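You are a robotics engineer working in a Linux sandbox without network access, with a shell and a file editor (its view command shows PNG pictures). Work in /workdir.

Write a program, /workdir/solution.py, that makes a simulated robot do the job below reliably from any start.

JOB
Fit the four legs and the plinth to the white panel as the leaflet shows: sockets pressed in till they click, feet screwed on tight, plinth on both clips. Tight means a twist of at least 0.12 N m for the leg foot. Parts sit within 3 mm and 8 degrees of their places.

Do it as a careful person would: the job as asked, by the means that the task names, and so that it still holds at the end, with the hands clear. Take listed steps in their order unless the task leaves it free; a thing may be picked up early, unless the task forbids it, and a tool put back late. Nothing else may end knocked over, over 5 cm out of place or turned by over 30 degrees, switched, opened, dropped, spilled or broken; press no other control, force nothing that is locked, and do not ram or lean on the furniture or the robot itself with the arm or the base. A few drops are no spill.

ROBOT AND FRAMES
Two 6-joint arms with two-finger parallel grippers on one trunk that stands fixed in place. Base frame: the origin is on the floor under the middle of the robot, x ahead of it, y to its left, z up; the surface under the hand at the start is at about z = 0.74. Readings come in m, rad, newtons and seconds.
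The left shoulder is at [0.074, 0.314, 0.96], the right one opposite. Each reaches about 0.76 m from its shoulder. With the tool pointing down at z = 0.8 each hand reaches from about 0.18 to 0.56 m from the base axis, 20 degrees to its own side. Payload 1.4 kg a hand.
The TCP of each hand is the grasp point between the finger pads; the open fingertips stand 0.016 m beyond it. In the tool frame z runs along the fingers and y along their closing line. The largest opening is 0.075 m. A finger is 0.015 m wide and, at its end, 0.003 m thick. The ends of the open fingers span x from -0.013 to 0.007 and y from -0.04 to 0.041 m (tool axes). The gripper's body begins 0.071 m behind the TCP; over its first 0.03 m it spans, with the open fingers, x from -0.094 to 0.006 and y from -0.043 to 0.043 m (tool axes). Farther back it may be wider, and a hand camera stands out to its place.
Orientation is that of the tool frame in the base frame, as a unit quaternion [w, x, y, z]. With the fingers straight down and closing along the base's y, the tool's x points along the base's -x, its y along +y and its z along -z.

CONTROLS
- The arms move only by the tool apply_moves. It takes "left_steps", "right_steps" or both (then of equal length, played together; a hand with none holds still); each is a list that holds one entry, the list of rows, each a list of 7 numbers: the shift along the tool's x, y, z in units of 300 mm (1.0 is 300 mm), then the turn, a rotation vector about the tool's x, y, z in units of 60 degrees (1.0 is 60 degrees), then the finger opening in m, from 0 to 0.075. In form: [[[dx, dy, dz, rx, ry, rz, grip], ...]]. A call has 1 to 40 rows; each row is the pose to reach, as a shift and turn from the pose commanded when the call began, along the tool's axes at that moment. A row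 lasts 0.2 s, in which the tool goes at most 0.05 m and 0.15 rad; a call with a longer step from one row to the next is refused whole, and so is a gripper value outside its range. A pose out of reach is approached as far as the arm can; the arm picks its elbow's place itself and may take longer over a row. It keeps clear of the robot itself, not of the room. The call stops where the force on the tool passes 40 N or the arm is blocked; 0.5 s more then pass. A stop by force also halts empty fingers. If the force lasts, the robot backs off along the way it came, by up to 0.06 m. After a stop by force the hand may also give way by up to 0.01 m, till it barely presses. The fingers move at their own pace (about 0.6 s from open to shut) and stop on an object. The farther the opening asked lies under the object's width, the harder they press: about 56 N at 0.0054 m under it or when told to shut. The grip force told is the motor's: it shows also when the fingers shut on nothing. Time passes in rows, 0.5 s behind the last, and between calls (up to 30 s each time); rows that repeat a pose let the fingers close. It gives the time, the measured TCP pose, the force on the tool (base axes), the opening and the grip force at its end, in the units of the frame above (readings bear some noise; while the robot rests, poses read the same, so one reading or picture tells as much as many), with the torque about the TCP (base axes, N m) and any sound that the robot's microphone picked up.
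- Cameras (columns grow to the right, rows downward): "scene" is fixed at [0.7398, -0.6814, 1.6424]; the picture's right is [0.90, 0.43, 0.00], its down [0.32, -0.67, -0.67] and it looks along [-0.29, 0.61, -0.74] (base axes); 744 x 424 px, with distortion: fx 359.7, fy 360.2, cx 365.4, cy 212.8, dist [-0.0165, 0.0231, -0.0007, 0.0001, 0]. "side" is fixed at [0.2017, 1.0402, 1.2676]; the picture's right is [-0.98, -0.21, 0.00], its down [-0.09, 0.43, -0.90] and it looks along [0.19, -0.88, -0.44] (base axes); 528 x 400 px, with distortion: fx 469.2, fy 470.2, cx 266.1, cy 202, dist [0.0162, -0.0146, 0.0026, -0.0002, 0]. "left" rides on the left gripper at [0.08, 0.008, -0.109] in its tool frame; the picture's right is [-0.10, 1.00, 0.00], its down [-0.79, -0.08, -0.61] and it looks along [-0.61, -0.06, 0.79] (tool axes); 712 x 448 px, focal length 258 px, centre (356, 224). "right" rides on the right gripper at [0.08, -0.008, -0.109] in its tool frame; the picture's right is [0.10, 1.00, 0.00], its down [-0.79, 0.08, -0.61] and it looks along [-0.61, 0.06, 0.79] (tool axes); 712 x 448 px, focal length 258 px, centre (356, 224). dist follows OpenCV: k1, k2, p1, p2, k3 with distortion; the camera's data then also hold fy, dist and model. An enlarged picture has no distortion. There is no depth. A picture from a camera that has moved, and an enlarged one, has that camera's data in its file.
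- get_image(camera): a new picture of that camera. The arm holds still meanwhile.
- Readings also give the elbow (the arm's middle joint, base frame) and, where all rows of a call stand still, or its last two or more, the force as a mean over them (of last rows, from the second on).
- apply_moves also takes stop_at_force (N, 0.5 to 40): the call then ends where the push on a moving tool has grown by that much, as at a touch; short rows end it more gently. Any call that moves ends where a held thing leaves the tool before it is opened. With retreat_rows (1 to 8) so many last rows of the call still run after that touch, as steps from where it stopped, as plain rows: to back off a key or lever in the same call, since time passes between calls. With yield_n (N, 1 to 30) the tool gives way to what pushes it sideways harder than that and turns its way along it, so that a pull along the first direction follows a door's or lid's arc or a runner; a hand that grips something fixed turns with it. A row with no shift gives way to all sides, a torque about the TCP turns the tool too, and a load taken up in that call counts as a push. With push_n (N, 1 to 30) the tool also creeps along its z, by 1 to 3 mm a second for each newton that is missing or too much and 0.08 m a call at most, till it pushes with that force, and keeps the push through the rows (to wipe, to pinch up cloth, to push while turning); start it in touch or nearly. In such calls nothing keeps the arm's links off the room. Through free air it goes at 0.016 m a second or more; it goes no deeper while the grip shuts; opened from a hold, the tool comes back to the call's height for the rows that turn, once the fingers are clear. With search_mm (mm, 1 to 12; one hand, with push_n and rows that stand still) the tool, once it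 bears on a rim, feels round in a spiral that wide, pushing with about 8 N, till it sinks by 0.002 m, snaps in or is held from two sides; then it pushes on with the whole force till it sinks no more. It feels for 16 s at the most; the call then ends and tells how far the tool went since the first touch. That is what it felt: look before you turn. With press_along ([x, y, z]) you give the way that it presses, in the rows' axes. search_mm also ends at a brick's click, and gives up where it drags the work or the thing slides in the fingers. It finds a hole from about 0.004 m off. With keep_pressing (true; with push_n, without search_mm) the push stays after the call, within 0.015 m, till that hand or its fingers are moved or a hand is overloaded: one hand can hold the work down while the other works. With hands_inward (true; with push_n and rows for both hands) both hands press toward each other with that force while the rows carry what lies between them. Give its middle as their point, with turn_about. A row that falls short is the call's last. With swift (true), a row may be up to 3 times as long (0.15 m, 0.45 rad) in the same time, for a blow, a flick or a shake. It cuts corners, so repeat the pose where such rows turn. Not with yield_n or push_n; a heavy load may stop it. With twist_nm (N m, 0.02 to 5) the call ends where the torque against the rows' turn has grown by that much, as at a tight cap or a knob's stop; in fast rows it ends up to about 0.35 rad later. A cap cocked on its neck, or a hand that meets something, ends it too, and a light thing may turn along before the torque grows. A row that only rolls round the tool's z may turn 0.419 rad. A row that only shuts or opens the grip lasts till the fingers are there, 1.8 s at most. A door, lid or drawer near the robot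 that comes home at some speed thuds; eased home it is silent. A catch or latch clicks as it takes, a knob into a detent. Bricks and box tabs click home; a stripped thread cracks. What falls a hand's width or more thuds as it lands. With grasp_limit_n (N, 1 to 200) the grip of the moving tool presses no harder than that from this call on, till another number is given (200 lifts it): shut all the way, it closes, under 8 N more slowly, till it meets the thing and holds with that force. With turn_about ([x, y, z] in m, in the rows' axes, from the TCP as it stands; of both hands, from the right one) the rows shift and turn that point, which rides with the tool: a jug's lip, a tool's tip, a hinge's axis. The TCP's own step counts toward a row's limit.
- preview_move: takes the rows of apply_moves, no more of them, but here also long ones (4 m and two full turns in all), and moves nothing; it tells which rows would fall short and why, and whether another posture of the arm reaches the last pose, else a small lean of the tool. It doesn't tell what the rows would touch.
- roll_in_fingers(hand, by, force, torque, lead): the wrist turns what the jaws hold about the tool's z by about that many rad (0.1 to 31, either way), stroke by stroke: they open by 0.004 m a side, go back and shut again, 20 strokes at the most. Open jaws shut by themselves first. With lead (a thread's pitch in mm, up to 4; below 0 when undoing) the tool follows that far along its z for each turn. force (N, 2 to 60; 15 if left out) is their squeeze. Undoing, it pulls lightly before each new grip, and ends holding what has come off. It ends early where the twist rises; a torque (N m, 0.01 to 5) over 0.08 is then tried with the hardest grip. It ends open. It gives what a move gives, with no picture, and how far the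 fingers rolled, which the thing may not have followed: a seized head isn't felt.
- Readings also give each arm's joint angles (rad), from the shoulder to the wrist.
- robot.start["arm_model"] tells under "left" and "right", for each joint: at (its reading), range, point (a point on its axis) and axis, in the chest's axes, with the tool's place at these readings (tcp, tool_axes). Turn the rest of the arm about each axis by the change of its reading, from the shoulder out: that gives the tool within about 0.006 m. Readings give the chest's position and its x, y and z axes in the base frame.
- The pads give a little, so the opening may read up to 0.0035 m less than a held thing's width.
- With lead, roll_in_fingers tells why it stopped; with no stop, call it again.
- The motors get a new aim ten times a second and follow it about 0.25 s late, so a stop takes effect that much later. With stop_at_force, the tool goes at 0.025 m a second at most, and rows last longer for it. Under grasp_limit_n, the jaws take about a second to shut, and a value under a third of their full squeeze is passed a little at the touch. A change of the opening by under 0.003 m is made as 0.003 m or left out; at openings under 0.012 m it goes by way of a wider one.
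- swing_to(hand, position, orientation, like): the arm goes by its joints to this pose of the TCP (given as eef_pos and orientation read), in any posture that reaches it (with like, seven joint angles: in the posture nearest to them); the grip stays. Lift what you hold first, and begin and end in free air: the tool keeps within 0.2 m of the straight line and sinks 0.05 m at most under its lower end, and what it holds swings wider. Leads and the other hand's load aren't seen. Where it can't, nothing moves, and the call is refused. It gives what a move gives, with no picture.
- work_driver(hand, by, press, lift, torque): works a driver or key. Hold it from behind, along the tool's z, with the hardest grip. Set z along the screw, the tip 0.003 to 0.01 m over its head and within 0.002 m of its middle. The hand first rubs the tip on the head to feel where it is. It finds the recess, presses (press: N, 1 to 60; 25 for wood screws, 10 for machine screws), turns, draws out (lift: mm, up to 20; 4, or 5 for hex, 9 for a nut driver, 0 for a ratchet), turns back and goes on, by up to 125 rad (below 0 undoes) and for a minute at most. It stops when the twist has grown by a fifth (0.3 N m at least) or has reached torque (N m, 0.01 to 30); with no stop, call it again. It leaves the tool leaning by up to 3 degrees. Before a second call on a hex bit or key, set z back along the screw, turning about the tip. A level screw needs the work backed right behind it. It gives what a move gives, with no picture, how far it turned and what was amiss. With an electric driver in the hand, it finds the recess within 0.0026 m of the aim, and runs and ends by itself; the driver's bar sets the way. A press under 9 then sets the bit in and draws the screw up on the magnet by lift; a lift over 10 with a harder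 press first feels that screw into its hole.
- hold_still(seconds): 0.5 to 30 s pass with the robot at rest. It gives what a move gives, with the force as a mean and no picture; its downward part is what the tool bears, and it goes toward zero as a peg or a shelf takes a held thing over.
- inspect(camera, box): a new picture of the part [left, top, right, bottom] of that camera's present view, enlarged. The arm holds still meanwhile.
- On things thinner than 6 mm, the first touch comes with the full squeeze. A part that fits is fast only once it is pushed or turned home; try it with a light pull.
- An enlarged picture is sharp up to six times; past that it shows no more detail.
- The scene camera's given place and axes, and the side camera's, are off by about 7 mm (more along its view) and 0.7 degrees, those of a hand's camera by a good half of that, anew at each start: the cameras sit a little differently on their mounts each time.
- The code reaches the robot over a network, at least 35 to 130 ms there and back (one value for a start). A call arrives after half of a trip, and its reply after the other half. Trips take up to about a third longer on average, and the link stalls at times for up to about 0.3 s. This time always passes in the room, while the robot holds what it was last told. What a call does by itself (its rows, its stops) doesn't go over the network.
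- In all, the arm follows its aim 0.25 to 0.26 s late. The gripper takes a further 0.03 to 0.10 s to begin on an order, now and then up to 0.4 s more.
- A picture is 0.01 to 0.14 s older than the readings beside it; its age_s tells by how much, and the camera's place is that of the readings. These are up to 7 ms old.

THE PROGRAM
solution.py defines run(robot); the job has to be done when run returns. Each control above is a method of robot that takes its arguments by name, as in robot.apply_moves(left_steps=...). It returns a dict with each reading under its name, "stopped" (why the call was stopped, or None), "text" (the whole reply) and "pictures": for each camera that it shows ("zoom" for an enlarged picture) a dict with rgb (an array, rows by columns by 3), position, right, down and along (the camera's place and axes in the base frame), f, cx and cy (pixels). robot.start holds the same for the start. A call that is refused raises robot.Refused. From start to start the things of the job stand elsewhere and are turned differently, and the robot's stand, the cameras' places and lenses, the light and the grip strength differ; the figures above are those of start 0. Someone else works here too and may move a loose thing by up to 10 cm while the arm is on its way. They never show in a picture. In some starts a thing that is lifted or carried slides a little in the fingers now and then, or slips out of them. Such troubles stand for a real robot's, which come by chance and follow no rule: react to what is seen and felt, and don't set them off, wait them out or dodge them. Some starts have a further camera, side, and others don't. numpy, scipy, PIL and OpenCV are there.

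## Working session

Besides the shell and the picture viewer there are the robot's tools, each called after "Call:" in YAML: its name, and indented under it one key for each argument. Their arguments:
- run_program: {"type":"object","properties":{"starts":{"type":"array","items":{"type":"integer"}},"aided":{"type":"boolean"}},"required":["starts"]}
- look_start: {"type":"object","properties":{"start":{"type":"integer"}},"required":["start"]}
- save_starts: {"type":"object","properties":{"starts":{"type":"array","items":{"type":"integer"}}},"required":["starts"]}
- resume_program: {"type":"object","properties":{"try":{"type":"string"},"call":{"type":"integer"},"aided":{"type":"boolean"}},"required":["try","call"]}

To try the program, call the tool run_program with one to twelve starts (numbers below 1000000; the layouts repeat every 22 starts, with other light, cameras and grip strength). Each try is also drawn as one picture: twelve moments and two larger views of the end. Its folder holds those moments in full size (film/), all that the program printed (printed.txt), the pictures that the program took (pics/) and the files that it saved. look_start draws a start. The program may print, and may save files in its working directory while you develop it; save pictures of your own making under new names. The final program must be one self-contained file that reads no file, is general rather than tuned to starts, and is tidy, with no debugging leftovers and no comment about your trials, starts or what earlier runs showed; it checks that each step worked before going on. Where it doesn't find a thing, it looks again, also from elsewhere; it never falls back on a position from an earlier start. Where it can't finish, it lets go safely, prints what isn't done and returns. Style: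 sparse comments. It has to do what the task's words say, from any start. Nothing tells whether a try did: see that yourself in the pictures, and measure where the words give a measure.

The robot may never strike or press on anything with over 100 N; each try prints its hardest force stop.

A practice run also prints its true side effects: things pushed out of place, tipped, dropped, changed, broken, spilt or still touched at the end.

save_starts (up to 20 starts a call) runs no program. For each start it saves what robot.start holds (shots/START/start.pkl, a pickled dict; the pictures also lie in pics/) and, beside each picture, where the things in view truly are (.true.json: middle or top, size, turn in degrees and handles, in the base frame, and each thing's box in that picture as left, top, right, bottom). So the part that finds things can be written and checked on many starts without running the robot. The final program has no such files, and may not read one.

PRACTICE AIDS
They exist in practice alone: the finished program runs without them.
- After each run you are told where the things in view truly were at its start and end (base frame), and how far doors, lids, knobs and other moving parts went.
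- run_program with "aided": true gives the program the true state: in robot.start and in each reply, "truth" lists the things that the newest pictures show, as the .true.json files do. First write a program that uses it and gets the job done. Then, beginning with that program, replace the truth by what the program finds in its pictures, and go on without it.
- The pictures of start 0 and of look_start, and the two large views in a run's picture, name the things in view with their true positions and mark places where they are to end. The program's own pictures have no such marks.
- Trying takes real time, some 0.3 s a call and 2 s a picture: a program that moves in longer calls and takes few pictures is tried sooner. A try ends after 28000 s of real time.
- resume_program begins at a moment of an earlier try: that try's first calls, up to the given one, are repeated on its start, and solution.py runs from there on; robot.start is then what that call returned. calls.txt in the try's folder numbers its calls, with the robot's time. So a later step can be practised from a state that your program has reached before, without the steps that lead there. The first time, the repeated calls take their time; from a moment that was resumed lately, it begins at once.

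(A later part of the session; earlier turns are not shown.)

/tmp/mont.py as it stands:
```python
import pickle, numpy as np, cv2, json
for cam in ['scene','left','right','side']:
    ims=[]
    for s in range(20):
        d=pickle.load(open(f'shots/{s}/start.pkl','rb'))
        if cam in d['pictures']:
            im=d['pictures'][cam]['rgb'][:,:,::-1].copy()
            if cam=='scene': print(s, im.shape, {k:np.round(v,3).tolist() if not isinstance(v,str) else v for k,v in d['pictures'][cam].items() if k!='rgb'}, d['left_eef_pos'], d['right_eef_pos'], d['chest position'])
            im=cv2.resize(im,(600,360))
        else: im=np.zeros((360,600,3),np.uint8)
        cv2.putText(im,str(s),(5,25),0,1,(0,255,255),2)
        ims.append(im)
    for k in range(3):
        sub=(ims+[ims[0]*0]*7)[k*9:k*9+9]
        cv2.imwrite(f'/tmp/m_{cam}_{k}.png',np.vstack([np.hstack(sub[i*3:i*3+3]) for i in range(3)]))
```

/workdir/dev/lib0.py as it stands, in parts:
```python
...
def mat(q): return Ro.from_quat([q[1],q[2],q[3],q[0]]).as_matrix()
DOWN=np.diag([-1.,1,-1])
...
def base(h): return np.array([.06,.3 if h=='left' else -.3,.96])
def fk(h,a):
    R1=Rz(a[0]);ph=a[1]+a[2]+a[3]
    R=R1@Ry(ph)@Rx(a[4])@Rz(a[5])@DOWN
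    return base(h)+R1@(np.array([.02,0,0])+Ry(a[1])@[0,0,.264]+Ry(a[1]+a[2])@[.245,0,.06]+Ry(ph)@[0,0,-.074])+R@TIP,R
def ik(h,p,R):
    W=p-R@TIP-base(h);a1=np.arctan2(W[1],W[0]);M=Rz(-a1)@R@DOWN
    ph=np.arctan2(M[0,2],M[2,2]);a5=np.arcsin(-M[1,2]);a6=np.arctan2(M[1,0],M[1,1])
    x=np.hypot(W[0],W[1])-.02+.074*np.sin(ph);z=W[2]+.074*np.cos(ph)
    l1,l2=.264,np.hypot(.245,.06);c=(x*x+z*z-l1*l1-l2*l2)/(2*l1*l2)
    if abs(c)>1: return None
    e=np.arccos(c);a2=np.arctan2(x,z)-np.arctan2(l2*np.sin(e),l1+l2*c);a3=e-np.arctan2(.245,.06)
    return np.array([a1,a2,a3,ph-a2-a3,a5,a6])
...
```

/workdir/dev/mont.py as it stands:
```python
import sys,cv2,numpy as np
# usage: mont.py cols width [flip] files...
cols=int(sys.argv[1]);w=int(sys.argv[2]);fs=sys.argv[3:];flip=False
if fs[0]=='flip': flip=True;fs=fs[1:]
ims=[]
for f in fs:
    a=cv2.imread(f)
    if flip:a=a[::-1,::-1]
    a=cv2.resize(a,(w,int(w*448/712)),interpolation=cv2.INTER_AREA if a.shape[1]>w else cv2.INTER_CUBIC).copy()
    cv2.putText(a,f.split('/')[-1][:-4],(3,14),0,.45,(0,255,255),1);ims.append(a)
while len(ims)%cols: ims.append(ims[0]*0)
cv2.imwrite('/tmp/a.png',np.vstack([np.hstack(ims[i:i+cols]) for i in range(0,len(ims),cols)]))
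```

Call:
run_program:
  starts: [2,3,9]
  aided: true

```text
start 2: the program ran to its end; ended at 169 s after 100 calls; force stops 0; side effects: none; picture: runs/008_start2/film.png
truly, at the start (base frame, m): leg tube middle [0.3, 0.429, 0.803], turned -15.0 degrees; leg tube middle [0.439, 0.523, 0.803], turned 159.0 degrees; leg tube middle [0.582, 0.303, 0.803], turned 83.0 degrees; leg tube middle [0.588, 0.471, 0.803], turned 169.0 degrees; plinth clip middle [0.506, 0.33, 0.748], turned 109.0 degrees; plinth clip middle [0.528, 0.224, 0.748], turned -166.0 degrees; plinth board middle [0.455, -0.43, 0.82], turned -172.0 degrees; leg socket middle [0.236, 0.325, 0.76], turned -127.0 degrees; leg socket middle [0.246, 0.232, 0.76], turned -71.0 degrees; leg socket middle [0.486, 0.416, 0.76], turned 25.0 degrees; leg socket middle [0.406, 0.225, 0.767], turned -90.0 degrees; leg foot middle [0.359, -0.254, 0.768], turned -84.0 degrees; leg foot middle [0.644, -0.254, 0.762], turned 115.0 degrees; leg foot middle [0.264, -0.205, 0.762], turned 110.0 degrees; leg foot middle [0.455, -0.332, 0.768], turned -84.0 degrees; end unit floor middle [0.41, 0.0, 0.749], turned -90.0 degrees
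truly, at the end (base frame, m): leg tube middle [0.3, 0.429, 0.803], turned -15.0 degrees; leg tube middle [0.439, 0.523, 0.803], turned 159.0 degrees; leg tube middle [0.582, 0.303, 0.803], turned 83.0 degrees; leg tube middle [0.588, 0.471, 0.803], turned 169.0 degrees; plinth clip middle [0.506, 0.33, 0.748], turned 109.0 degrees; plinth clip middle [0.528, 0.224, 0.748], turned -166.0 degrees; plinth board middle [0.455, -0.43, 0.82], turned -172.0 degrees; leg socket middle [0.236, 0.325, 0.76], turned -127.0 degrees; leg socket middle [0.246, 0.232, 0.76], turned -71.0 degrees; leg socket middle [0.486, 0.416, 0.76], turned 25.0 degrees; leg socket middle [0.406, 0.225, 0.767], turned -90.0 degrees; leg foot middle [0.359, -0.254, 0.768], turned -84.0 degrees; leg foot middle [0.644, -0.254, 0.762], turned 115.0 degrees; leg foot middle [0.264, -0.205, 0.762], turned 110.0 degrees; leg foot middle [0.455, -0.332, 0.768], turned -84.0 degrees; plinth rest middle [0.456, -0.433, 0.757], turned -82.0 degrees
8, 0.792, 0.997, 1.573] None
12 right t 125.4 p [ 0.3478 -0.0385  0.9919] err [-0.4273 -0.2436  1.0584] rot [ 0.8 -0.1 -0.7] F [-5.5, -6.3, -4.3] T [0.16, 0.0, -0.1] w 0.0749 0.0 q [0.74, 0.436, 0.0, 1.222, 1.415, 1.833, 1.374] None
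13 right t 127.8 p [ 0.3402 -0.0583  1.0475] err [-1.235   0.9153 -1.965 ] rot [-0.8  0.4  0.3] F [1.6, 2.6, -0.3] T [-0.12, -0.05, -0.06] w 0.0749 0.0 q [0.41, -0.113, 0.0, 1.929, 0.775, 1.138, 1.646] None
14 right t 133.9 p [0.2643 0.0325 1.023 ] err [ 1.2114 -2.321  -0.5276] rot [ 0.7  0.7 -0.6] F [0.2, -5.4, -1.1] T [0.11, 0.1, -0.04] w 0.0749 0.1 q [1.367, 0.407, 0.0, 1.396, 1.216, 2.288, -0.775] None
15 right t 137.4 p [ 0.4145 -0.1988  0.9899] err [ 0.2741 -1.1499 -6.3203] rot [-0.6  0.4  0.6] F [6.2, 0.7, 2.0] T [-0.07, 0.01, -0.03] w 0.0749 0.1 q [0.14, 0.321, 0.0, 1.426, 1.192, 1.131, -0.536] None
16 right t 141.1 p [ 0.2727 -0.1609  1.0434] err [-0.4937 -0.9779  0.6874] rot [0.1 0.4 0.2] F [3.5, -0.3, 4.4] T [-0.02, 0.09, 0.06] w 0.0749 0.0 q [0.239, -0.48, 0.0, 2.084, 1.087, 1.314, 1.508] None
17 right t 143.8 p [ 0.4444 -0.279   0.9815] err [-1.715   3.6338  1.1381] rot [-0.7 -0.2  0.2] F [-8.4, 4.8, -1.4] T [-0.16, -0.03, -0.01] w 0.0749 0.0 q [-0.314, 0.562, 0.0, 1.386, 1.45, 0.887, 1.398] None
18 right t 151.8 p [ 0.2767 -0.1248  1.1075] err [-0.6967 -0.9206 -0.1505] rot [ 0.2  0.8 -0.5] F [-0.4, -0.5, -0.8] T [0.06, 0.05, -0.08] w 0.0749 0.1 q [0.864, -0.471, 0.0, 1.866, 1.171, 1.634, -1.955] None
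19 right t 155.8 p [ 0.314  -0.2571  0.9977] err [0.2052 0.5847 3.7375] rot [-0.7 -0.4  0.8] F [0.0, 1.5, 3.0] T [-0.11, -0.02, -0.01] w 0.0749 0.0 q [-0.002, -0.419, 0.0, 2.157, 0.866, 1.164, -0.583] None
20 right t 157.6 p [ 0.2969 -0.2533  0.9593] err [-1.1475  0.1155  0.9817] rot [ 0.4  0.6 -0.4] F [-0.8, -2.6, -0.3] T [0.06, 0.13, 0.03] w 0.0749 0.0 q [0.106, -0.614, 0.0, 2.44, 0.744, 1.201, -1.248] None
21 right t 159.7 p [ 0.359  -0.1472  1.0225] err [ 0.566  -2.8207 -1.9168] rot [ 0.4 -0.2  0.2] F [-0.2, -1.7, -0.5] T [0.06, 0.02, 0.07] w 0.0749 0.0 q [0.487, 0.033, 0.0, 1.634, 1.07, 1.506, -0.36] None
22 right t 162.6 p [ 0.2891 -0.2116  1.0015] err [ 0.8325 -0.6173  0.1265] rot [-0.4  0.5 -0.2] F [2.7, -0.3, 4.4] T [0.01, 0.15, -0.05] w 0.0749 0.1 q [0.41, -0.841, 0.0, 2.494, 0.737, 1.375, -1.738] None
23 right t 163.9 p [ 0.285  -0.185   1.0116] err [ 0.3359  0.3646 -2.5939] rot [-0.1 -0.   0. ] F [-3.3, 2.4, -5.6] T [-0.04, -0.14, -0.07] w 0.0749 0.1 q [0.325, -0.548, 0.0, 2.21, 1.004, 1.098, -1.759] None

start 3: the program ran to its end; ended at 163 s after 100 calls; force stops 0; side effects: none; picture: runs/008_start3/film.png
truly, at the start (base frame, m): leg tube middle [0.367, 0.498, 0.803], turned 76.0 degrees; leg tube middle [0.538, 0.553, 0.803], turned -91.0 degrees; leg tube middle [0.558, 0.332, 0.803], turned 159.0 degrees; leg tube middle [0.435, 0.505, 0.803], turned -42.0 degrees; plinth clip middle [0.622, 0.422, 0.748], turned 1.0 degrees; plinth clip middle [0.537, 0.405, 0.748], turned -128.0 degrees; plinth board middle [0.495, -0.309, 0.82], turned 175.0 degrees; leg socket middle [0.293, 0.571, 0.76], turned 16.0 degrees; leg socket middle [0.299, 0.324, 0.761], turned 38.0 degrees; leg socket middle [0.444, 0.414, 0.767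], turned -90.0 degrees; leg socket middle [0.3, 0.408, 0.761], turned 172.0 degrees; leg foot middle [0.338, -0.126, 0.762], turned -115.0 degrees; leg foot middle [0.547, -0.414, 0.762], turned -106.0 degrees; leg foot middle [0.337, -0.213, 0.762], turned -71.0 degrees; leg foot middle [0.636, -0.115, 0.762], turned -154.0 degrees; end unit floor middle [0.46, 0.1, 0.749], turned -90.0 degrees
truly, at the end (base frame, m): leg tube middle [0.367, 0.498, 0.803], turned 76.0 degrees; leg tube middle [0.538, 0.553, 0.803], turned -91.0 degrees; leg tube middle [0.558, 0.332, 0.803], turned 159.0 degrees; leg tube middle [0.435, 0.505, 0.803], turned -42.0 degrees; plinth clip middle [0.622, 0.422, 0.748], turned 1.0 degrees; plinth clip middle [0.537, 0.405, 0.748], turned -128.0 degrees; plinth board middle [0.495, -0.309, 0.82], turned 175.0 degrees; leg socket middle [0.293, 0.571, 0.76], turned 16.0 degrees; leg socket middle [0.299, 0.324, 0.761], turned 38.0 degrees; leg socket middle [0.444, 0.414, 0.767], turned -90.0 degrees; leg socket middle [0.3, 0.408, 0.761], turned 172.0 degrees; leg foot middle [0.338, -0.126, 0.762], turned -115.0 degrees; leg foot middle [0.547, -0.414, 0.762], turned -106.0 degrees; leg foot middle [0.337, -0.213, 0.762], turned -71.0 degrees; leg foot middle [0.636, -0.115, 0.762], turned -154.0 degrees; socket block middle [0.4, 0.37, 0.749], turned -90.0 degrees
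, 0.7, 0.0, 0.958, 1.171, 0.88, 0.241] None
12 right t 122.2 p [ 0.4621 -0.0582  1.1168] err [ 3.2418  0.2561 -6.3352] rot [ 0.2  1.1 -0.5] F [9.2, 4.8, 7.0] T [0.01, 0.11, 0.04] w 0.0751 0.1 q [0.595, 0.414, 0.0, 0.876, 1.279, 1.466, -1.342] None
13 right t 124.7 p [0.447  0.0016 0.9561] err [ 3.0888 -4.0799  5.0641] rot [-0.  -1.1 -0.1] F [7.5, 3.9, 3.0] T [-0.12, 0.03, 0.07] w 0.0751 0.1 q [0.62, 0.712, 0.0, 0.962, 1.1, 1.353, -0.351] None
14 right t 129.3 p [ 0.3061 -0.1642  1.0487] err [ 0.7448  0.1488 -1.6438] rot [-0.7  0.3  0. ] F [2.7, 0.0, 3.3] T [-0.05, 0.03, 0.03] w 0.0751 0.1 q [0.037, -0.508, 0.0, 2.257, 0.792, 1.002, 1.573] None
15 right t 130.9 p [ 0.338  -0.0611  1.0493] err [-3.435  -1.8847 -0.165 ] rot [0.2 0.2 0.1] F [-5.1, -3.7, -4.3] T [0.07, -0.05, 0.09] w 0.0751 0.0 q [0.401, -0.134, 0.0, 1.95, 0.761, 1.124, 1.648] None
16 right t 137.1 p [0.2642 0.0333 1.0233] err [ 1.1114 -1.521  -0.2276] rot [ 0.8  0.5 -0.5] F [-1.1, -8.3, -2.9] T [0.17, -0.04, -0.04] w 0.0751 0.0 q [1.368, 0.405, 0.0, 1.398, 1.213, 2.293, -0.777] None
17 right t 140.7 p [ 0.4142 -0.1981  0.9929] err [-0.0259 -0.4499 -3.3203] rot [-0.7  0.3  0.4] F [6.8, 0.3, 3.1] T [-0.13, 0.05, 0.07] w 0.0751 0.1 q [0.141, 0.318, 0.0, 1.419, 1.197, 1.131, -0.532] None
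18 right t 144.0 p [ 0.3903 -0.0496  1.0659] err [ 0.8826 -1.6056 -2.7369] rot [-0.1  1.  -0. ] F [1.3, -0.4, -0.5] T [0.01, 0.0, 0.1] w 0.0751 0.0 q [0.49, 0.152, 0.0, 1.445, 1.023, 1.421, 1.218] None
19 right t 147.8 p [0.3615 0.0564 1.0034] err [-2.4419 -3.5428  0.3232] rot [ 0.2  0.9 -0.3] F [-4.7, -10.4, -3.4] T [0.14, 0.08, 0.01] w 0.0751 0.0 q [1.025, 0.374, 0.0, 1.412, 0.747, 1.977, -0.157] None
20 right t 151.2 p [ 0.2785 -0.1218  1.1099] err [1.1033 2.0794 2.2495] rot [ 0.6 -0.9 -0.3] F [0.7, 2.2, 4.3] T [0.01, -0.06, -0.07] w 0.0751 0.0 q [0.88, -0.48, 0.0, 1.878, 1.141, 1.655, -1.957] None
21 right t 153.4 p [ 0.3048 -0.0388  1.0544] err [-1.2482 -3.1028 -0.273 ] rot [-0.4  0.5  0.3] F [1.5, -6.7, -3.7] T [-0.05, 0.09, 0.12] w 0.0751 0.0 q [1.211, -0.035, 0.0, 1.869, 0.785, 2.281, -1.023] None
22 right t 156.7 p [ 0.4399 -0.0023  1.0117] err [-1.2175 -0.2432  3.1877] rot [-0.  -1.1  0.5] F [-9.1, -5.0, -5.2] T [-0.06, -0.16, 0.04] w 0.0751 0.0 q [0.569, 0.815, 0.0, 0.564, 1.424, 1.192, -0.377] None
23 right t 159.4 p [ 0.2993 -0.2548  0.9592] err [ 1.2525 -1.3845  0.8817] rot [-0.3  0.3 -0.2] F [1.8, 2.8, 3.6] T [-0.06, 0.18, -0.11] w 0.0751 0.0 q [0.103, -0.607, 0.0, 2.438, 0.738, 1.204, -1.262] None

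start 9: the program ran to its end; ended at 199 s after 100 calls; force stops 0; side effects: none; picture: runs/008_start9/film.png
truly, at the start (base frame, m): leg tube middle [0.33, 0.42, 0.803], turned -98.0 degrees; leg tube middle [0.544, 0.414, 0.803], turned -23.0 degrees; leg tube middle [0.381, 0.296, 0.803], turned -10.0 degrees; leg tube middle [0.608, 0.208, 0.803], turned -10.0 degrees; plinth clip middle [0.621, 0.33, 0.748], turned 18.0 degrees; plinth clip middle [0.524, 0.226, 0.748], turned 168.0 degrees; plinth board middle [0.521, -0.52, 0.82], turned 171.0 degrees; leg socket middle [0.289, 0.231, 0.761], turned -165.0 degrees; leg socket middle [0.583, 0.134, 0.76], turned -33.0 degrees; leg socket middle [0.464, 0.322, 0.76], turned -13.0 degrees; leg socket middle [0.444, 0.126, 0.767], turned -90.0 degrees; leg foot middle [0.34, -0.41, 0.762], turned -136.0 degrees; leg foot middle [0.421, -0.409, 0.768], turned -90.0 degrees; leg foot middle [0.658, -0.253, 0.762], turned -100.0 degrees; leg foot middle [0.595, -0.359, 0.762], turned -115.0 degrees; end unit floor middle [0.46, -0.1, 0.749], turned -90.0 degrees
truly, at the end (base frame, m): leg tube middle [0.33, 0.42, 0.803], turned -98.0 degrees; leg tube middle [0.544, 0.414, 0.803], turned -23.0 degrees; leg tube middle [0.381, 0.296, 0.803], turned -10.0 degrees; leg tube middle [0.608, 0.208, 0.803], turned -10.0 degrees; plinth clip middle [0.621, 0.33, 0.748], turned 18.0 degrees; plinth clip middle [0.524, 0.226, 0.748], turned 168.0 degrees; plinth board middle [0.521, -0.52, 0.82], turned 171.0 degrees; leg socket middle [0.289, 0.231, 0.761], turned -165.0 degrees; leg socket middle [0.583, 0.134, 0.76], turned -33.0 degrees; leg socket middle [0.464, 0.322, 0.76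], turned -13.0 degrees; leg socket middle [0.444, 0.126, 0.767], turned -90.0 degrees; leg foot middle [0.34, -0.41, 0.762], turned -136.0 degrees; leg foot middle [0.421, -0.409, 0.768], turned -90.0 degrees; leg foot middle [0.658, -0.253, 0.762], turned -100.0 degrees; leg foot middle [0.595, -0.359, 0.762], turned -115.0 degrees; foot block middle [0.465, -0.365, 0.752], turned -90.0 degrees
0, 1.288, 1.47, 2.185, -1.199] None
12 right t 150.1 p [ 0.3567 -0.1919  1.0114] err [ 0.5881 -1.0095 -2.3168] rot [-0.5  0.3  0.7] F [2.2, 0.2, 1.4] T [-0.16, -0.05, 0.05] w 0.0751 0.1 q [0.003, 0.12, 0.0, 1.7, 1.3, 1.147, 1.318] None
13 right t 152.0 p [ 0.3517 -0.1364  0.9567] err [-0.6868 -1.0166 -0.4082] rot [ 0.3  0.6 -0.6] F [-1.9, -3.0, -2.0] T [0.12, 0.0, -0.09] w 0.0751 0.0 q [0.319, 0.049, 0.0, 1.913, 0.899, 1.424, 1.122] None
14 right t 153.2 p [ 0.3018 -0.199   1.0484] err [-0.7078  3.1479 -3.7869] rot [0.5 0.7 0.1] F [-1.2, 1.4, -3.7] T [0.11, -0.06, -0.03] w 0.0751 0.1 q [0.216, -0.164, 0.0, 1.719, 1.311, 1.491, 0.862] None
15 right t 155.9 p [ 0.3737 -0.2979  1.1718] err [-0.2673  1.5814 -4.0053] rot [-0.8  0.   0.7] F [1.2, 0.5, -0.2] T [-0.04, -0.06, 0.07] w 0.0751 0.0 q [-0.429, -0.077, 0.0, 1.388, 1.461, 0.946, 1.489] None
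16 right t 162.0 p [ 0.3014 -0.2984  1.0663] err [-1.0622 -1.8808 -0.6529] rot [-0.2  0.8 -0.6] F [1.6, -2.3, 2.4] T [-0.01, 0.13, -0.12] w 0.0751 0.0 q [-0.347, -0.475, 0.0, 1.972, 1.318, 0.817, -1.953] None
17 right t 168.5 p [ 0.506  -0.2954  0.9854] err [0.8456 0.2851 2.3233] rot [ 0.2 -0.9  0.3] F [-8.7, 3.5, -2.2] T [0.0, -0.05, 0.03] w 0.0751 0.2 q [-0.288, 0.658, 0.0, 1.145, 1.405, 0.963, 1.686] None
18 right t 174.9 p [ 0.2945 -0.3015  0.9788] err [0.8287 0.6377 0.2303] rot [ 0.7  0.3 -0.3] F [2.0, -2.1, 3.6] T [0.11, 0.11, -0.04] w 0.0751 0.1 q [-0.161, -0.649, 0.0, 2.384, 0.908, 1.101, -1.672] None
19 right t 180.2 p [ 0.3028 -0.1665  1.0445] err [-2.5552 -2.1512 -5.8438] rot [-0.6  0.5 -0.2] F [-0.2, -1.9, -0.1] T [-0.06, 0.07, 0.03] w 0.0751 0.1 q [0.026, -0.52, 0.0, 2.279, 0.791, 0.997, 1.564] None
20 right t 183.0 p [ 0.3458 -0.0386  0.9919] err [-2.4273 -0.3436  1.0584] rot [ 1.1 -0.1 -0.3] F [-5.9, -7.2, -5.7] T [0.11, -0.01, -0.03] w 0.0751 0.1 q [0.744, 0.424, 0.0, 1.239, 1.405, 1.831, 1.368] None
21 right t 189.5 p [ 0.2507 -0.1006  1.0172] err [-0.1773 -0.083  -3.3245] rot [-0.2  0.8 -0.4] F [-0.9, 6.4, 1.8] T [0.04, 0.08, -0.09] w 0.0751 0.0 q [1.363, -0.091, 0.0, 2.063, 1.3, 2.33, -1.822] None
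22 right t 194.9 p [ 0.3694 -0.2919  1.0355] err [ 0.3974 -1.5289  0.4825] rot [-0.7 -0.5  0.7] F [-5.6, 0.5, -2.7] T [-0.07, -0.09, 0.0] w 0.0751 0.0 q [-0.101, 0.201, 0.0, 1.386, 1.435, 1.23, -0.401] None
23 right t 196.3 p [ 0.4144 -0.1969  0.9993] err [0.1741 0.7501 3.0797] rot [-0.3 -0.6 -0.4] F [6.3, 0.6, 3.9] T [-0.14, 0.08, -0.04] w 0.0751 0.0 q [0.143, 0.298, 0.0, 1.421, 1.19, 1.131, -0.513] None
```

```bash
cd /workdir; ls runs/008_start2 runs/008_start2/* | head -30; python3 dev/mont.py 4 440 $(ls runs/008_start2/pics/*left.png | sed -n 2,7p) $(ls runs/008_start9/pics/*right.png | sed -n 2,7p)
```

```text
runs/008_start2/calls.txt
runs/008_start2/film.png
runs/008_start2/log.pkl
runs/008_start2/printed.txt
runs/008_start2/solution.py

runs/008_start2:
calls.txt
film
film.png
log.pkl
pics
printed.txt
solution.py

runs/008_start2/film:
00_0s.png
01_14s.png
02_31s.png
03_45s.png
04_58s.png
05_72s.png
06_87s.png
07_103s.png
08_117s.png
09_134s.png
10_152s.png
11_169s.png

runs/008_start2/pics:
```

View /tmp/a.png

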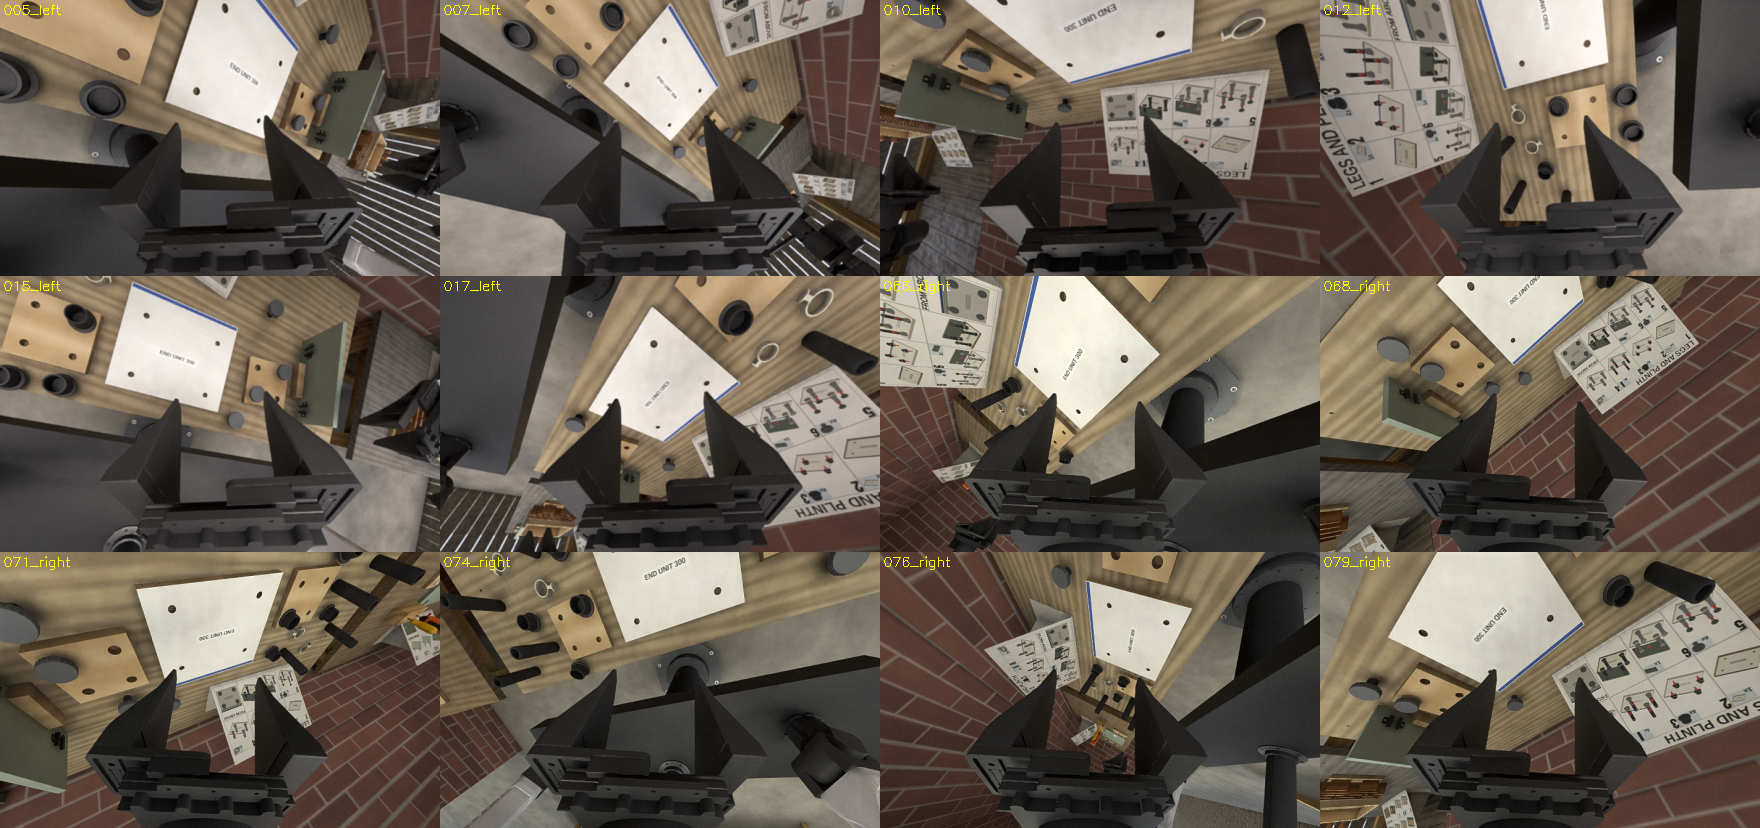

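```bash
cd /workdir; cat > dev/x1.py <<'E'
import sys; sys.path.insert(0,'dev')
from lib0 import *
import cv2
from scipy.ndimage import map_coordinates
from scipy.optimize import least_squares
def rv(w): return Ro.from_rotvec(w).as_matrix()
def prj(c,pos,A,P):
    d=(P-pos)@A.T
    return np.c_[c['cx']+c['f']*d[:,0]/d[:,2],c['cy']+c['f']*d[:,1]/d[:,2]],d[:,2]
def model(holes,r=.007):
    P=[];N=[];K=[]
    for t in np.linspace(-.97,.97,40):
        P+=[[-.135,t*.15,0],[t*.135*.9,.15,0],[t*.135*.9,-.15,0]];N+=[[-1,0,0],[0,1,0],[0,-1,0]];K+=[0,1,2]
    for t in np.linspace(-.9,.9,30):
        P+=[[holes[4],t*.15,0]];N+=[[1,0,0]];K+=[3]
    for i,(x,y) in enumerate([(holes[0],holes[2]),(holes[0],-holes[2]),(holes[1],holes[3]),(holes[1],-holes[3])]):
        for t in np.arange(16)*np.pi/8:
            P.append([x+r*np.cos(t),y+r*np.sin(t),0]);N.append([-np.cos(t),-np.sin(t),0]);K.append(4+i)
    return np.array(P,float),np.array(N,float),np.array(K)
def samp(g,uv): return map_coordinates(g,[uv[...,1],uv[...,0]],order=1,cval=np.nan)
def fit(c,C,holes,init=None,r=.007):
    g=c['rgb'].astype(np.float32).min(2)
    P,N,K=model(holes,r);P=P+C
    pos=np.array(c['position']);A=np.array([c['right'],c['down'],c['along']])
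    if init is None:
        gs=cv2.GaussianBlur(g,(0,0),2);best=None;m=K<4
        for a in np.radians(np.arange(-8,8.1,.8)):
          for b in np.radians(np.arange(-8,8.1,.8)):
            for e in np.radians([-4,-2,0,2,4]):
                A2=rv([a,b,e])@A;u,_=prj(c,pos,A2,P[m]);u2,_=prj(c,pos,A2,P[m]+N[m]*1e-3);n=u2-u;n/=np.linalg.norm(n,axis=1)[:,None]
                s=np.nansum(np.clip(samp(gs,u-4*n)-samp(gs,u+4*n),-20,80))
                if best is None or s>best[0]:best=(s,A2)
        A=best[1]
    else: pos,A=init
    for rng in [9,6,4,3,2,2]:
        u,z=prj(c,pos,A,P);T=np.cross(N,[0,0,1]);t=prj(c,pos,A,P+T*1e-4)[0]-u;n=np.c_[t[:,1],-t[:,0]];n/=np.linalg.norm(n,axis=1)[:,None]
        n*=np.sign(((prj(c,pos,A,P+N*1e-4)[0]-u)*n).sum(1))[:,None]
        s=np.arange(-rng-1,rng+1.01,.25);pr=samp(g,u[:,None]+s[None,:,None]*n[:,None])
        d=pr[:,:-6]-pr[:,6:];ss=s[3:-3];ok=np.isfinite(d).all(1)&(z>0);d=np.nan_to_num(d)
        i=d.argmax(1);mx=d.max(1);w=np.clip(d-.6*mx[:,None],0,None)*(abs(ss[None]-ss[i][:,None])<2);o=(w*ss).sum(1)/(w.sum(1)+1e-9)
        ok&=(mx>15)&(i>0)&(i<len(ss)-1)&((u[:,1]<190)|(abs(u[:,0]-356)>(u[:,1]-190)*1.5+110))
        if rng>4: ok&=K<4
        q=u+o[:,None]*n
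        def res(x): return np.r_[((prj(c,pos+x[:3],rv(x[3:6])@A,P[ok])[0]-q[ok])*n[ok]).sum(1)+x[6],x[:3]/.05,x[6]/.5]
        f=least_squares(res,np.zeros(7),loss='cauchy',f_scale=rng/8,x_scale=[1e-3]*3+[3e-3]*3+[1]);pos=pos+f.x[:3];A=rv(f.x[3:6])@A
    cov=np.linalg.pinv(f.jac.T@f.jac)
    return pos,A,dict(q=q,n=n,ok=ok,res=f.fun[:-4],bias=f.x[6],K=K,cov=cov,H=f.jac.T@f.jac)
if __name__=='__main__':
    log=pickle.load(open('runs/008_start2/log.pkl','rb'))
    ims=[]
    for k in [1,4]:
        e=log[k];C=e['P']+[0,0,.009];pos,A,inf=fit(e['c'],C,[-.09,.07,.11,.11,.122])
        X,Y=np.meshgrid(np.arange(-.17,.17,.0005),np.arange(-.17,.17,.0005))
        u,_=prj(e['c'],pos,A,np.c_[X.ravel(),Y.ravel(),0*X.ravel()]+C)
        im=cv2.remap(e['c']['rgb'][:,:,::-1],u[:,0].reshape(X.shape).astype('f'),u[:,1].reshape(X.shape).astype('f'),cv2.INTER_CUBIC)
        n,lab,st,ce=cv2.connectedComponentsWithStats((im.min(2)<130).astype('uint8'))
        print([(np.round(-170+ce[i]*.5,1),round(np.sqrt(st[i,4]/np.pi)*.5,1)) for i in range(n) if 300<st[i,4]<1200], inf['bias'],inf['res'].std())
        print(im[340,570:620].min(1))
        ims.append(im)
    cv2.imwrite('/tmp/a.png',np.hstack(ims))
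E
python3 dev/x1.py
```

```text
[(array([ -95.4, -100.2]), np.float64(5.9)), (array([ 63.9, -99.4]), np.float64(5.9)), (array([-94.9,  99.9]), np.float64(6.8)), (array([ 64.1, 100.1]), np.float64(6.7))] 0.11418001769701154 0.18361209386319366
[223 223 224 226 227 229 231 232 233 229 226 220 210 192 166 146 125 108  92  81  73  70  69  68  69  73  78  86  98 110 124 140 154 166 171 171 166 155 137 122 112 102
  94  88  87  89  91  95  97  98]
[(array([ -99. , -111.5]), np.float64(7.1)), (array([  70. , -109.8]), np.float64(6.9)), (array([-101.8,   98.9]), np.float64(7.0)), (array([63.5, 99.4]), np.float64(7.1))] 0.23861200538945426 0.6312861594092074
[218 218 217 216 215 214 214 213 212 212 212 211 211 210 211 214 218 221 224 226 227 222 209 192 175 153 128 109  94  82  70  64  64  64  63  62  64  68  75  82  92 111
 131 149 164 177 182 181 172 153]
```

View /tmp/a.png

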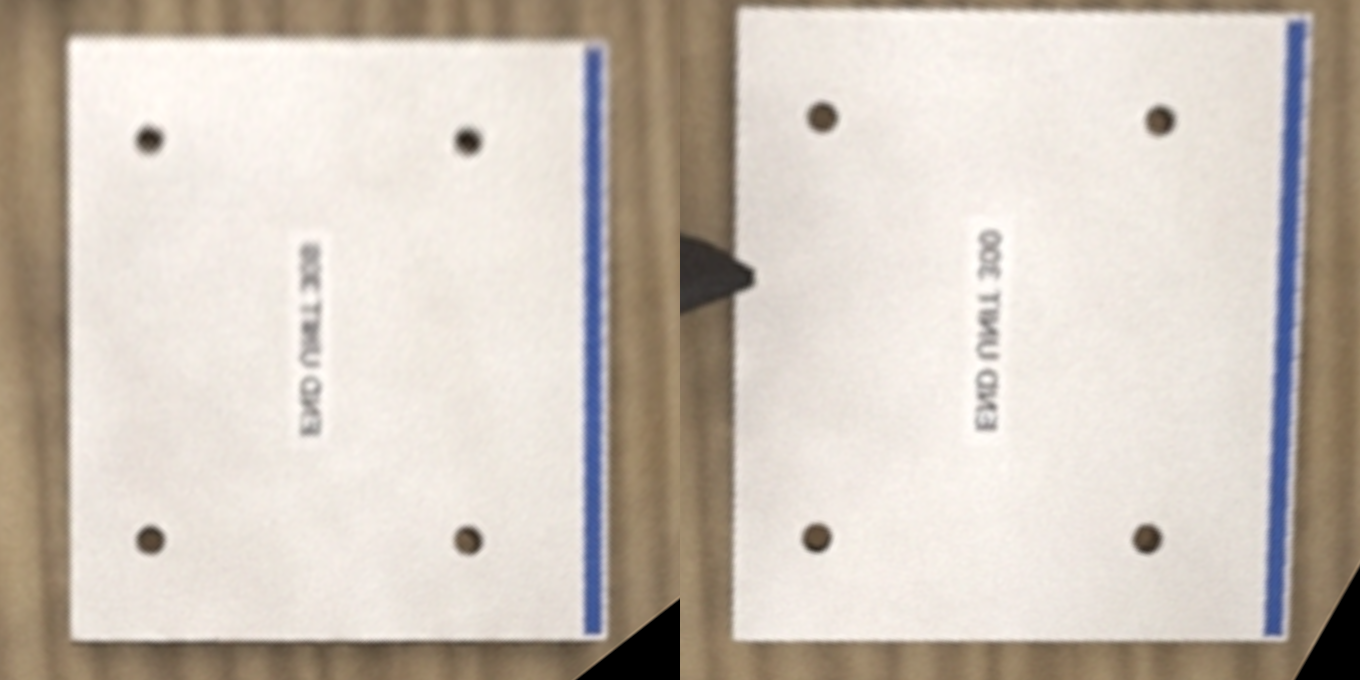

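```bash
cd /workdir; cat > dev/x2.py <<'E'
from x1 import *
out={}
for s in [2,3,9]:
    log=pickle.load(open(f'runs/008_start{s}/log.pkl','rb'))
    for e in log:
        C=e['P']+[0,0,.009];H=[-.095,.065,.1,.1,.123]
        pos,A,inf=fit(e['c'],C,H);pos,A,inf=fit(e['c'],C,H,(pos,A))
        e.update(pos=pos,A=A,inf=inf);e['c'].pop('rgb')
    out[s]=log
pickle.dump(out,open('/tmp/fits.pkl','wb'))
for e in out[2][::2]:
    c=e['c'];A0=np.array([c['right'],c['down'],c['along']]);i=e['inf']
    print(e['h'],((e['pos']-c['position'])*1000).round(1),np.degrees(Ro.from_matrix(e['A'].T@A0).as_rotvec()).round(2),i['ok'].sum(),round(np.median(abs(i['res'])),2),round(i['bias'],2),(np.sqrt(np.diag(i['cov']))[:3]*200).round(1))
E
python3 dev/x2.py
```

```text
left [  3.1   5.8 -10.1] [-0.58  2.19  1.82] 138 0.08 0.07 [0.3 0.2 0.4]
left [ 3.5 -1.7 -1.3] [-0.77  1.72  1.63] 124 0.06 0.17 [0.6 0.6 0.2]
left [ 6.3  6.3 -8.5] [-0.14  1.25  2.21] 168 0.1 0.16 [0.8 1.  0.4]
left [-1.7 -4.   0.2] [-0.13  2.24  2.35] 163 0.05 0.3 [0.5 0.4 0.4]
left [-6.4 -1.6 -4.1] [-0.63  3.1   1.87] 119 0.04 0.33 [0.4 0.5 0.4]
left [ 0.5 -2.9 -8. ] [-1.29  2.17  0.8 ] 148 0.06 0.31 [0.2 0.2 0.3]
left [ 7.3 -1.1  0.1] [-0.8   1.39  2.18] 114 0.09 0.19 [0.6 0.6 0.4]
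left [ 5.6  3.4 -4.3] [-0.53  1.27  2.5 ] 111 0.06 0.09 [1.5 0.8 1.1]
left [-2.4  2.9 -5.8] [-0.3   1.49  2.69] 134 0.07 0.19 [0.8 0.5 0.2]
left [-4.8 -3.8 -2.2] [-0.95  2.59  1.91] 142 0.06 0.33 [0.5 0.6 0.4]
left [ 7.8  4.3 -8.9] [-0.18  1.87  1.6 ] 157 0.14 0.06 [0.5 0.6 0.4]
left [ 0.7  0.6 -4.7] [-0.82  1.43  2.02] 145 0.06 0.27 [0.4 0.5 0.4]
right [16.3 -3.6  3.1] [-0.63  4.63 -0.58] 117 0.09 -0.04 [1.2 0.7 0.2]
right [ 11.7 -11.3 -10.4] [-2.49  4.37 -0.39] 164 0.07 0.03 [0.8 0.5 0.3]
right [20.  -0.9  6.9] [ 0.88  5.22 -0.21] 130 0.07 -0.01 [1.5 0.7 0.4]
right [  7.5 -10.4 -12.7] [-1.23  4.64 -0.17] 153 0.06 0.16 [0.6 0.3 0.8]
right [ 9.7 -1.2  7.3] [-0.87  5.12 -0.18] 127 0.08 -0.03 [0.6 0.4 0.5]
right [ 3.9 -2.7 -9.4] [ 1.46  4.6  -0.26] 103 0.05 0.22 [1.  1.  0.7]
right [ 9.3 -5.2  3.2] [-2.5   4.08 -0.75] 143 0.08 -0.01 [0.5 0.7 0.3]
right [22.1 -5.6  6.3] [-4.9   2.53 -0.7 ] 147 0.1 0.02 [0.9 0.8 0.7]
right [13.4 -1.3  4.9] [-0.39  5.24 -0.34] 142 0.08 0.06 [0.9 0.6 1. ]
right [14.4 -8.9 -9.6] [-3.03  3.75 -0.14] 193 0.08 0.03 [0.7 0.6 0.5]
right [ 3.  -6.3 -6.7] [ 0.38  4.86 -0.2 ] 112 0.07 0.18 [0.7 0.7 0.5]
right [ 11.5  -8.7 -11.3] [-1.05  4.88 -0.02] 148 0.06 0.13 [0.5 0.3 0.4]
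```

```bash
cd /workdir; cat > dev/x3.py <<'E'
from x1 import *
out=pickle.load(open('/tmp/fits.pkl','rb'))
MT={}
for h in ['left','right']:
    t=[];Rs=[]
    for s in out:
        for e in out[s]:
            if e['h']!=h: continue
            R=mat(e['r'][h+'_orientation']);c=e['c'];t.append(R.T@(c['position']-np.array(e['r'][h+'_eef_pos'])));Rs.append(np.array([c['right'],c['down'],c['along']])@R)
    MT[h]=(np.mean(t,0),Ro.from_matrix(Rs).mean().as_matrix())
    if __name__=='__main__': print(h,MT[h][0]*1000,np.std(t,0)*1000,np.round(MT[h][1],5).tolist())
def frames(h,a):
    R=np.eye(3);p=base(h).copy();o=[];ax=[]
    for i,(d,k) in enumerate([([0,0,0],2),([.02,0,0],1),([0,0,.264],1),([.245,0,.06],1),([0,0,-.074],0),([0,0,0],2)]):
        p=p+R@d;o.append(p);ax.append(R[:,k]);R=R@[Rx,Ry,Rz][k](a[i])
    return np.array(o),np.array(ax),R@DOWN
def grav(h,a):
    o,ax,R=frames(h,a)
    ms=[(1,1.47,(o[1]+o[2])/2),(2,.98,(o[2]+o[3])/2),(3,.47,(o[3]+o[4])/2),(4,.4,o[4]),(5,.6,o[5]+R@[0,0,.07])]
    return np.array([sum(m*9.81*np.cross(c-o[i],[0,0,-1])@ax[i] for k,m,c in ms if k>=i) for i in range(6)])
for s in out:
    for e in out[s]:
        c=e['c'];h=e['h'];R=Ro.from_matrix(np.array([c['right'],c['down'],c['along']]).T@MT[h][1]).as_matrix()
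        e['a']=ik(h,c['position']-R@MT[h][0],R);e['tau']=grav(h,e['a']);e['dir']=np.sign(e['cmd']-e['prev'])
def pred(e,x):
    h=e['h'];a=e['a']+x[:6]+x[12:18]*e['tau']+x[18:24]*e['dir']+x[24:30]*np.tanh(e['tau']/.1)+x[36:42]*e['a']+x[42:48]*np.sin(e['a'])+x[48:54]*np.cos(e['a'])
    p,R=fk(h,a);B=rv(x[33:36]);p=base(h)+B@(p-base(h))+x[30:33];R=B@R
    return p+R@(MT[h][0]+x[6:9]),rv(x[9:12])@MT[h][1]@R.T
def err(e,x):
    p,A=pred(e,x);return np.r_[p-e['pos'],Ro.from_matrix(A@e['A'].T).as_rotvec()]
if __name__=='__main__':
  base_=list(range(12))
  for name,idx in [('off+mount',base_),('+flex',base_+[13,14,15,16]),('+flex+dir',base_+[13,14,15,16]+list(range(18,24))),('+flex+gsign',base_+[13,14,15,16,25,26,27,28]),('+flex+base',base_+[13,14,15,16,30,31,32,33,34]),('+flex+scale',base_+[13,14,15,16]+list(range(36,42))),('all',[i for i in range(42) if i not in(12,17,24,29,35)])]:
    print(name)
    for s in out:
      for h in MT:
        es=[e for e in out[s] if e['h']==h and np.median(abs(e['inf']['res']))<.16 and e['inf']['ok'].sum()>100]
        W=[np.linalg.cholesky(np.linalg.inv(e['inf']['cov'][:6,:6]*.2**2+np.diag([3e-4]*3+[5e-4]*3)**2)).T for e in es]
        def full(y): x=np.zeros(54);x[idx]=y;return x
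        f=least_squares(lambda y:np.r_[np.concatenate([w@err(e,full(y)) for e,w in zip(es,W)]),y/.05],np.zeros(len(idx)),loss='soft_l1')
        E=np.array([err(e,full(f.x)) for e in es])
        print(' ',s,h[0],len(es),'chi %.2f'%np.sqrt(np.mean(f.fun[:6*len(es)]**2)),'mm %.2f deg %.3f'%(np.sqrt(np.mean(E[:,:3]**2))*1e3,np.degrees(np.sqrt(np.mean(E[:,3:]**2)))),(f.x*1000).round(0 if name!='x' else 1).astype(int).tolist())
E
python3 dev/x3.py
```

```text
left [  80.3387    7.1301 -108.9524] [1.1556 1.2075 0.4673] [[-0.09791, 0.9952, 0.0001], [-0.78712, -0.07738, -0.61193], [-0.60898, -0.06, 0.79091]]
right [  80.1716   -7.7585 -108.2783] [0.9387 0.9708 0.4158] [[0.0973, 0.99526, 0.00023], [-0.78711, 0.07709, -0.61198], [-0.60909, 0.05936, 0.79088]]
off+mount
  2 l 24 chi 3.33 mm 1.97 deg 0.256 [14, 3, -5, 23, -8, 18, -2, -3, 6, 6, -10, 15]
  2 r 24 chi 8.12 mm 5.05 deg 0.393 [-27, 50, -71, 107, 14, 9, 6, 1, 7, 3, -8, 5]
  3 l 24 chi 3.22 mm 2.04 deg 0.247 [4, -2, -4, 3, 7, -5, -1, -3, 1, 2, 7, -2]
  3 r 24 chi 3.75 mm 1.53 deg 0.201 [-18, 0, 5, -1, 37, -9, -3, 7, -3, 2, 2, -8]
  9 l 24 chi 7.30 mm 4.71 deg 0.520 [-1, -16, 22, -47, -21, -32, -2, -2, -11, -12, 12, -29]
  9 r 24 chi 3.54 mm 1.54 deg 0.220 [-16, 4, -9, 19, 13, -15, 3, 6, 1, 0, 14, -7]
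+flex
  2 l 24 chi 3.13 mm 2.00 deg 0.263 [14, -2, -33, 30, -6, 19, -1, -2, 8, 7, -9, 16, 0, 4, 5, 15]
  2 r 24 chi 6.90 mm 4.24 deg 0.455 [-33, 62, -127, 106, 18, 12, 5, 1, 7, 4, -7, 10, -2, 12, -9, -11]
  3 l 24 chi 2.93 mm 1.90 deg 0.220 [3, 0, -21, 2, 8, -5, -1, -3, 0, 3, 8, -1, 0, 3, 1, -10]
  3 r 24 chi 3.23 mm 1.53 deg 0.197 [-18, -14, 9, -4, 37, -9, -4, 7, -2, 3, 2, -9, 1, 0, 7, 4]
  9 l 24 chi 6.70 mm 4.53 deg 0.497 [-2, -32, 61, -57, -19, -31, -2, -2, -9, -11, 13, -28, 2, -7, 18, -1]
  9 r 24 chi 3.32 mm 1.51 deg 0.205 [-16, 6, -14, 19, 13, -15, 3, 6, 1, 0, 15, -6, 0, 1, 4, -3]
+flex+dir
  2 l 24 chi 2.54 mm 1.93 deg 0.238 [14, 3, -33, 30, -7, 19, -1, -3, 7, 8, -11, 14, 0, 4, 3, 15, -2, -1, 0, -1, 0, -1]
  2 r 24 chi 6.37 mm 3.99 deg 0.399 [-31, 64, -151, 109, 17, 12, 5, 1, 6, 3, -6, 10, -2, 15, -8, -15, -4, -1, 0, -1, -3, 0]
  3 l 24 chi 2.52 mm 1.88 deg 0.222 [3, 4, -24, 4, 8, -4, -1, -4, 0, 4, 6, -1, 0, 3, 0, -9, -2, 0, 0, 0, -1, 0]
  3 r 24 chi 2.52 mm 1.47 deg 0.183 [-16, -11, 0, -2, 36, -9, -3, 6, -3, 4, 1, -10, 1, 1, 5, 7, -3, 0, 0, 0, -1, -1]
  9 l 24 chi 6.65 mm 4.48 deg 0.496 [-2, -31, 50, -55, -19, -31, -2, -2, -10, -12, 13, -27, 2, -5, 13, 2, 0, -1, -1, -1, 1, -1]
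  9 r 24 chi 2.47 mm 1.50 deg 0.181 [-15, 8, -12, 18, 14, -15, 3, 6, 1, 1, 15, -6, 0, 0, 3, -4, -3, 1, 0, -1, -1, -1]
+flex+gsign
  2 l 24 chi 3.09 mm 1.97 deg 0.259 [14, -22, -19, 3, -7, 19, -1, -2, 8, 7, -9, 15, 0, 5, 2, 7, 20, -19, 28, 2]
  2 r 24 chi 6.94 mm 4.23 deg 0.451 [-33, 58, -71, 107, 17, 12, 5, 2, 6, 4, -7, 10, -2, 15, -5, 5, 2, -71, -3, -4]
  3 l 24 chi 2.89 mm 1.92 deg 0.221 [3, -1, -9, 1, 8, -5, -1, -3, 0, 3, 8, -1, 0, 3, 0, -19, 1, -9, 1, 2]
  3 r 24 chi 3.21 mm 1.54 deg 0.195 [-18, -10, 4, 30, 37, -9, -4, 7, -2, 3, 2, -9, 1, 0, 8, -3, -4, 4, -34, 1]
  9 l 24 chi 6.61 mm 4.51 deg 0.490 [-2, -7, 34, -28, -19, -31, -1, -2, -9, -11, 13, -28, 2, -8, 21, -21, -26, 34, -31, 4]
  9 r 24 chi 3.29 mm 1.50 deg 0.204 [-16, 4, -7, 17, 13, -15, 3, 6, 1, 0, 15, -6, 0, 1, -1, -9, 3, -7, 4, 1]
+flex+base
  2 l 24 chi 2.10 mm 1.66 deg 0.232 [3, -10, 1, 23, -9, 25, -3, -3, 5, 5, -14, 18, 1, 0, 7, 13, 6, 2, -1, 1, -6]
  2 r 24 chi 2.57 mm 1.39 deg 0.201 [-5, -2, -6, 81, 15, -2, 3, 1, 0, 1, 0, -2, 1, 1, 13, 29, 19, -1, -1, 3, -5]
  3 l 24 chi 2.20 mm 1.49 deg 0.182 [0, 4, -3, -6, 7, -2, -1, -3, 1, 3, 7, 2, 1, 2, 6, 16, 1, 0, 2, 1, -14]
  3 r 24 chi 2.44 mm 1.41 deg 0.164 [-15, -4, 16, -16, 42, -13, -3, 7, 0, 4, 4, -13, 1, 0, 9, 10, 0, -2, 4, -5, -13]
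  9 l 24 chi 1.78 mm 1.08 deg 0.132 [8, 6, 22, -51, -24, -32, 4, 1, -7, -2, 15, -26, 1, -3, 10, 2, -9, -2, 2, 6, -20]
  9 r 24 chi 2.55 mm 1.11 deg 0.162 [-6, -3, -7, 19, 15, -21, 2, 7, 1, -1, 17, -11, 1, 1, 10, 20, 4, -4, -1, -1, -7]
+flex+scale
  2 l 24 chi 2.82 mm 1.98 deg 0.254 [11, 23, -38, 33, -7, 19, -1, -3, 9, 9, -10, 15, -4, 4, 2, -59, -4, 36, 2, -5, -29, 0]
  2 r 24 chi 6.60 mm 3.83 deg 0.406 [-29, 124, -162, 99, 17, 12, 4, 2, 5, 3, -6, 11, -13, 18, -15, 103, -7, 74, -8, -15, 39, 1]
  3 l 24 chi 2.86 mm 1.86 deg 0.217 [3, 4, -18, 2, 8, -5, -1, -3, 0, 4, 7, -1, -1, 2, 0, -17, -1, 3, -2, -5, -3, 1]
  3 r 24 chi 2.95 mm 1.42 deg 0.178 [-13, -20, 23, -7, 36, -10, -3, 7, -4, 4, 2, -10, 3, -3, 4, 87, -6, -19, -2, -3, 28, 1]
  9 l 24 chi 6.58 mm 4.46 deg 0.493 [0, -85, 113, -64, -18, -31, -2, -2, -10, -12, 13, -27, 12, -15, 23, 6, 4, -76, -1, 3, 6, 0]
  9 r 24 chi 3.00 mm 1.47 deg 0.193 [-15, 11, -22, 17, 14, -15, 3, 7, 0, 0, 15, -6, -1, 2, 3, -77, -3, 1, -3, 0, -29, 0]
all
  2 l 24 chi 1.24 mm 1.57 deg 0.197 [5, -3, 1, 17, -9, 24, -2, -3, 6, 6, -15, 17, 2, 0, 8, -23, -3, 0, 0, 0, -2, -1, -1, 1, 8, 3, 6, 2, -1, -4, -10, 0, -1, 2, 2, -11, 0]
  2 r 24 chi 1.45 mm 1.32 deg 0.163 [-5, -17, 5, 78, 15, -2, 3, 1, -3, 0, 1, -1, 4, -2, 7, 4, -3, -1, 0, 0, -1, -1, 1, 5, 3, 2, 19, -1, -2, 2, -4, 0, -24, 0, 2, -2, 0]
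  3 l 24 chi 1.28 mm 1.30 deg 0.148 [1, 27, -9, -6, 7, -3, -1, -3, 0, 4, 7, 1, -3, 4, 3, -8, -2, 0, 0, 0, -1, -1, 2, -9, 3, 3, 0, 0, 2, 1, -15, -1, 28, 3, 3, -6, 0]
  3 r 24 chi 1.12 mm 1.22 deg 0.129 [-12, 5, 2, -11, 43, -15, -2, 7, -1, 4, 5, -14, 2, 1, 6, 16, -3, -1, 0, 0, -1, -1, -7, 2, 2, 3, 0, -3, 2, -3, -18, 0, -12, 0, 1, 4, 0]
  9 l 24 chi 1.07 mm 0.94 deg 0.096 [8, 32, 1, -23, -23, -33, 4, 1, -8, -1, 16, -26, -1, 0, 11, 1, -3, 0, 0, -1, -1, -1, -8, 1, -26, 4, -10, -3, 2, 0, -24, 0, 13, -1, 2, 2, 0]
  9 r 24 chi 1.06 mm 0.97 deg 0.118 [-4, -3, 0, 10, 15, -21, 2, 7, 0, -1, 17, -11, 1, 1, 5, -9, -3, -1, -1, -1, -1, -1, -3, 0, 2, 4, 4, -3, 1, -1, -8, -1, -7, -2, 0, -4, 0]
```

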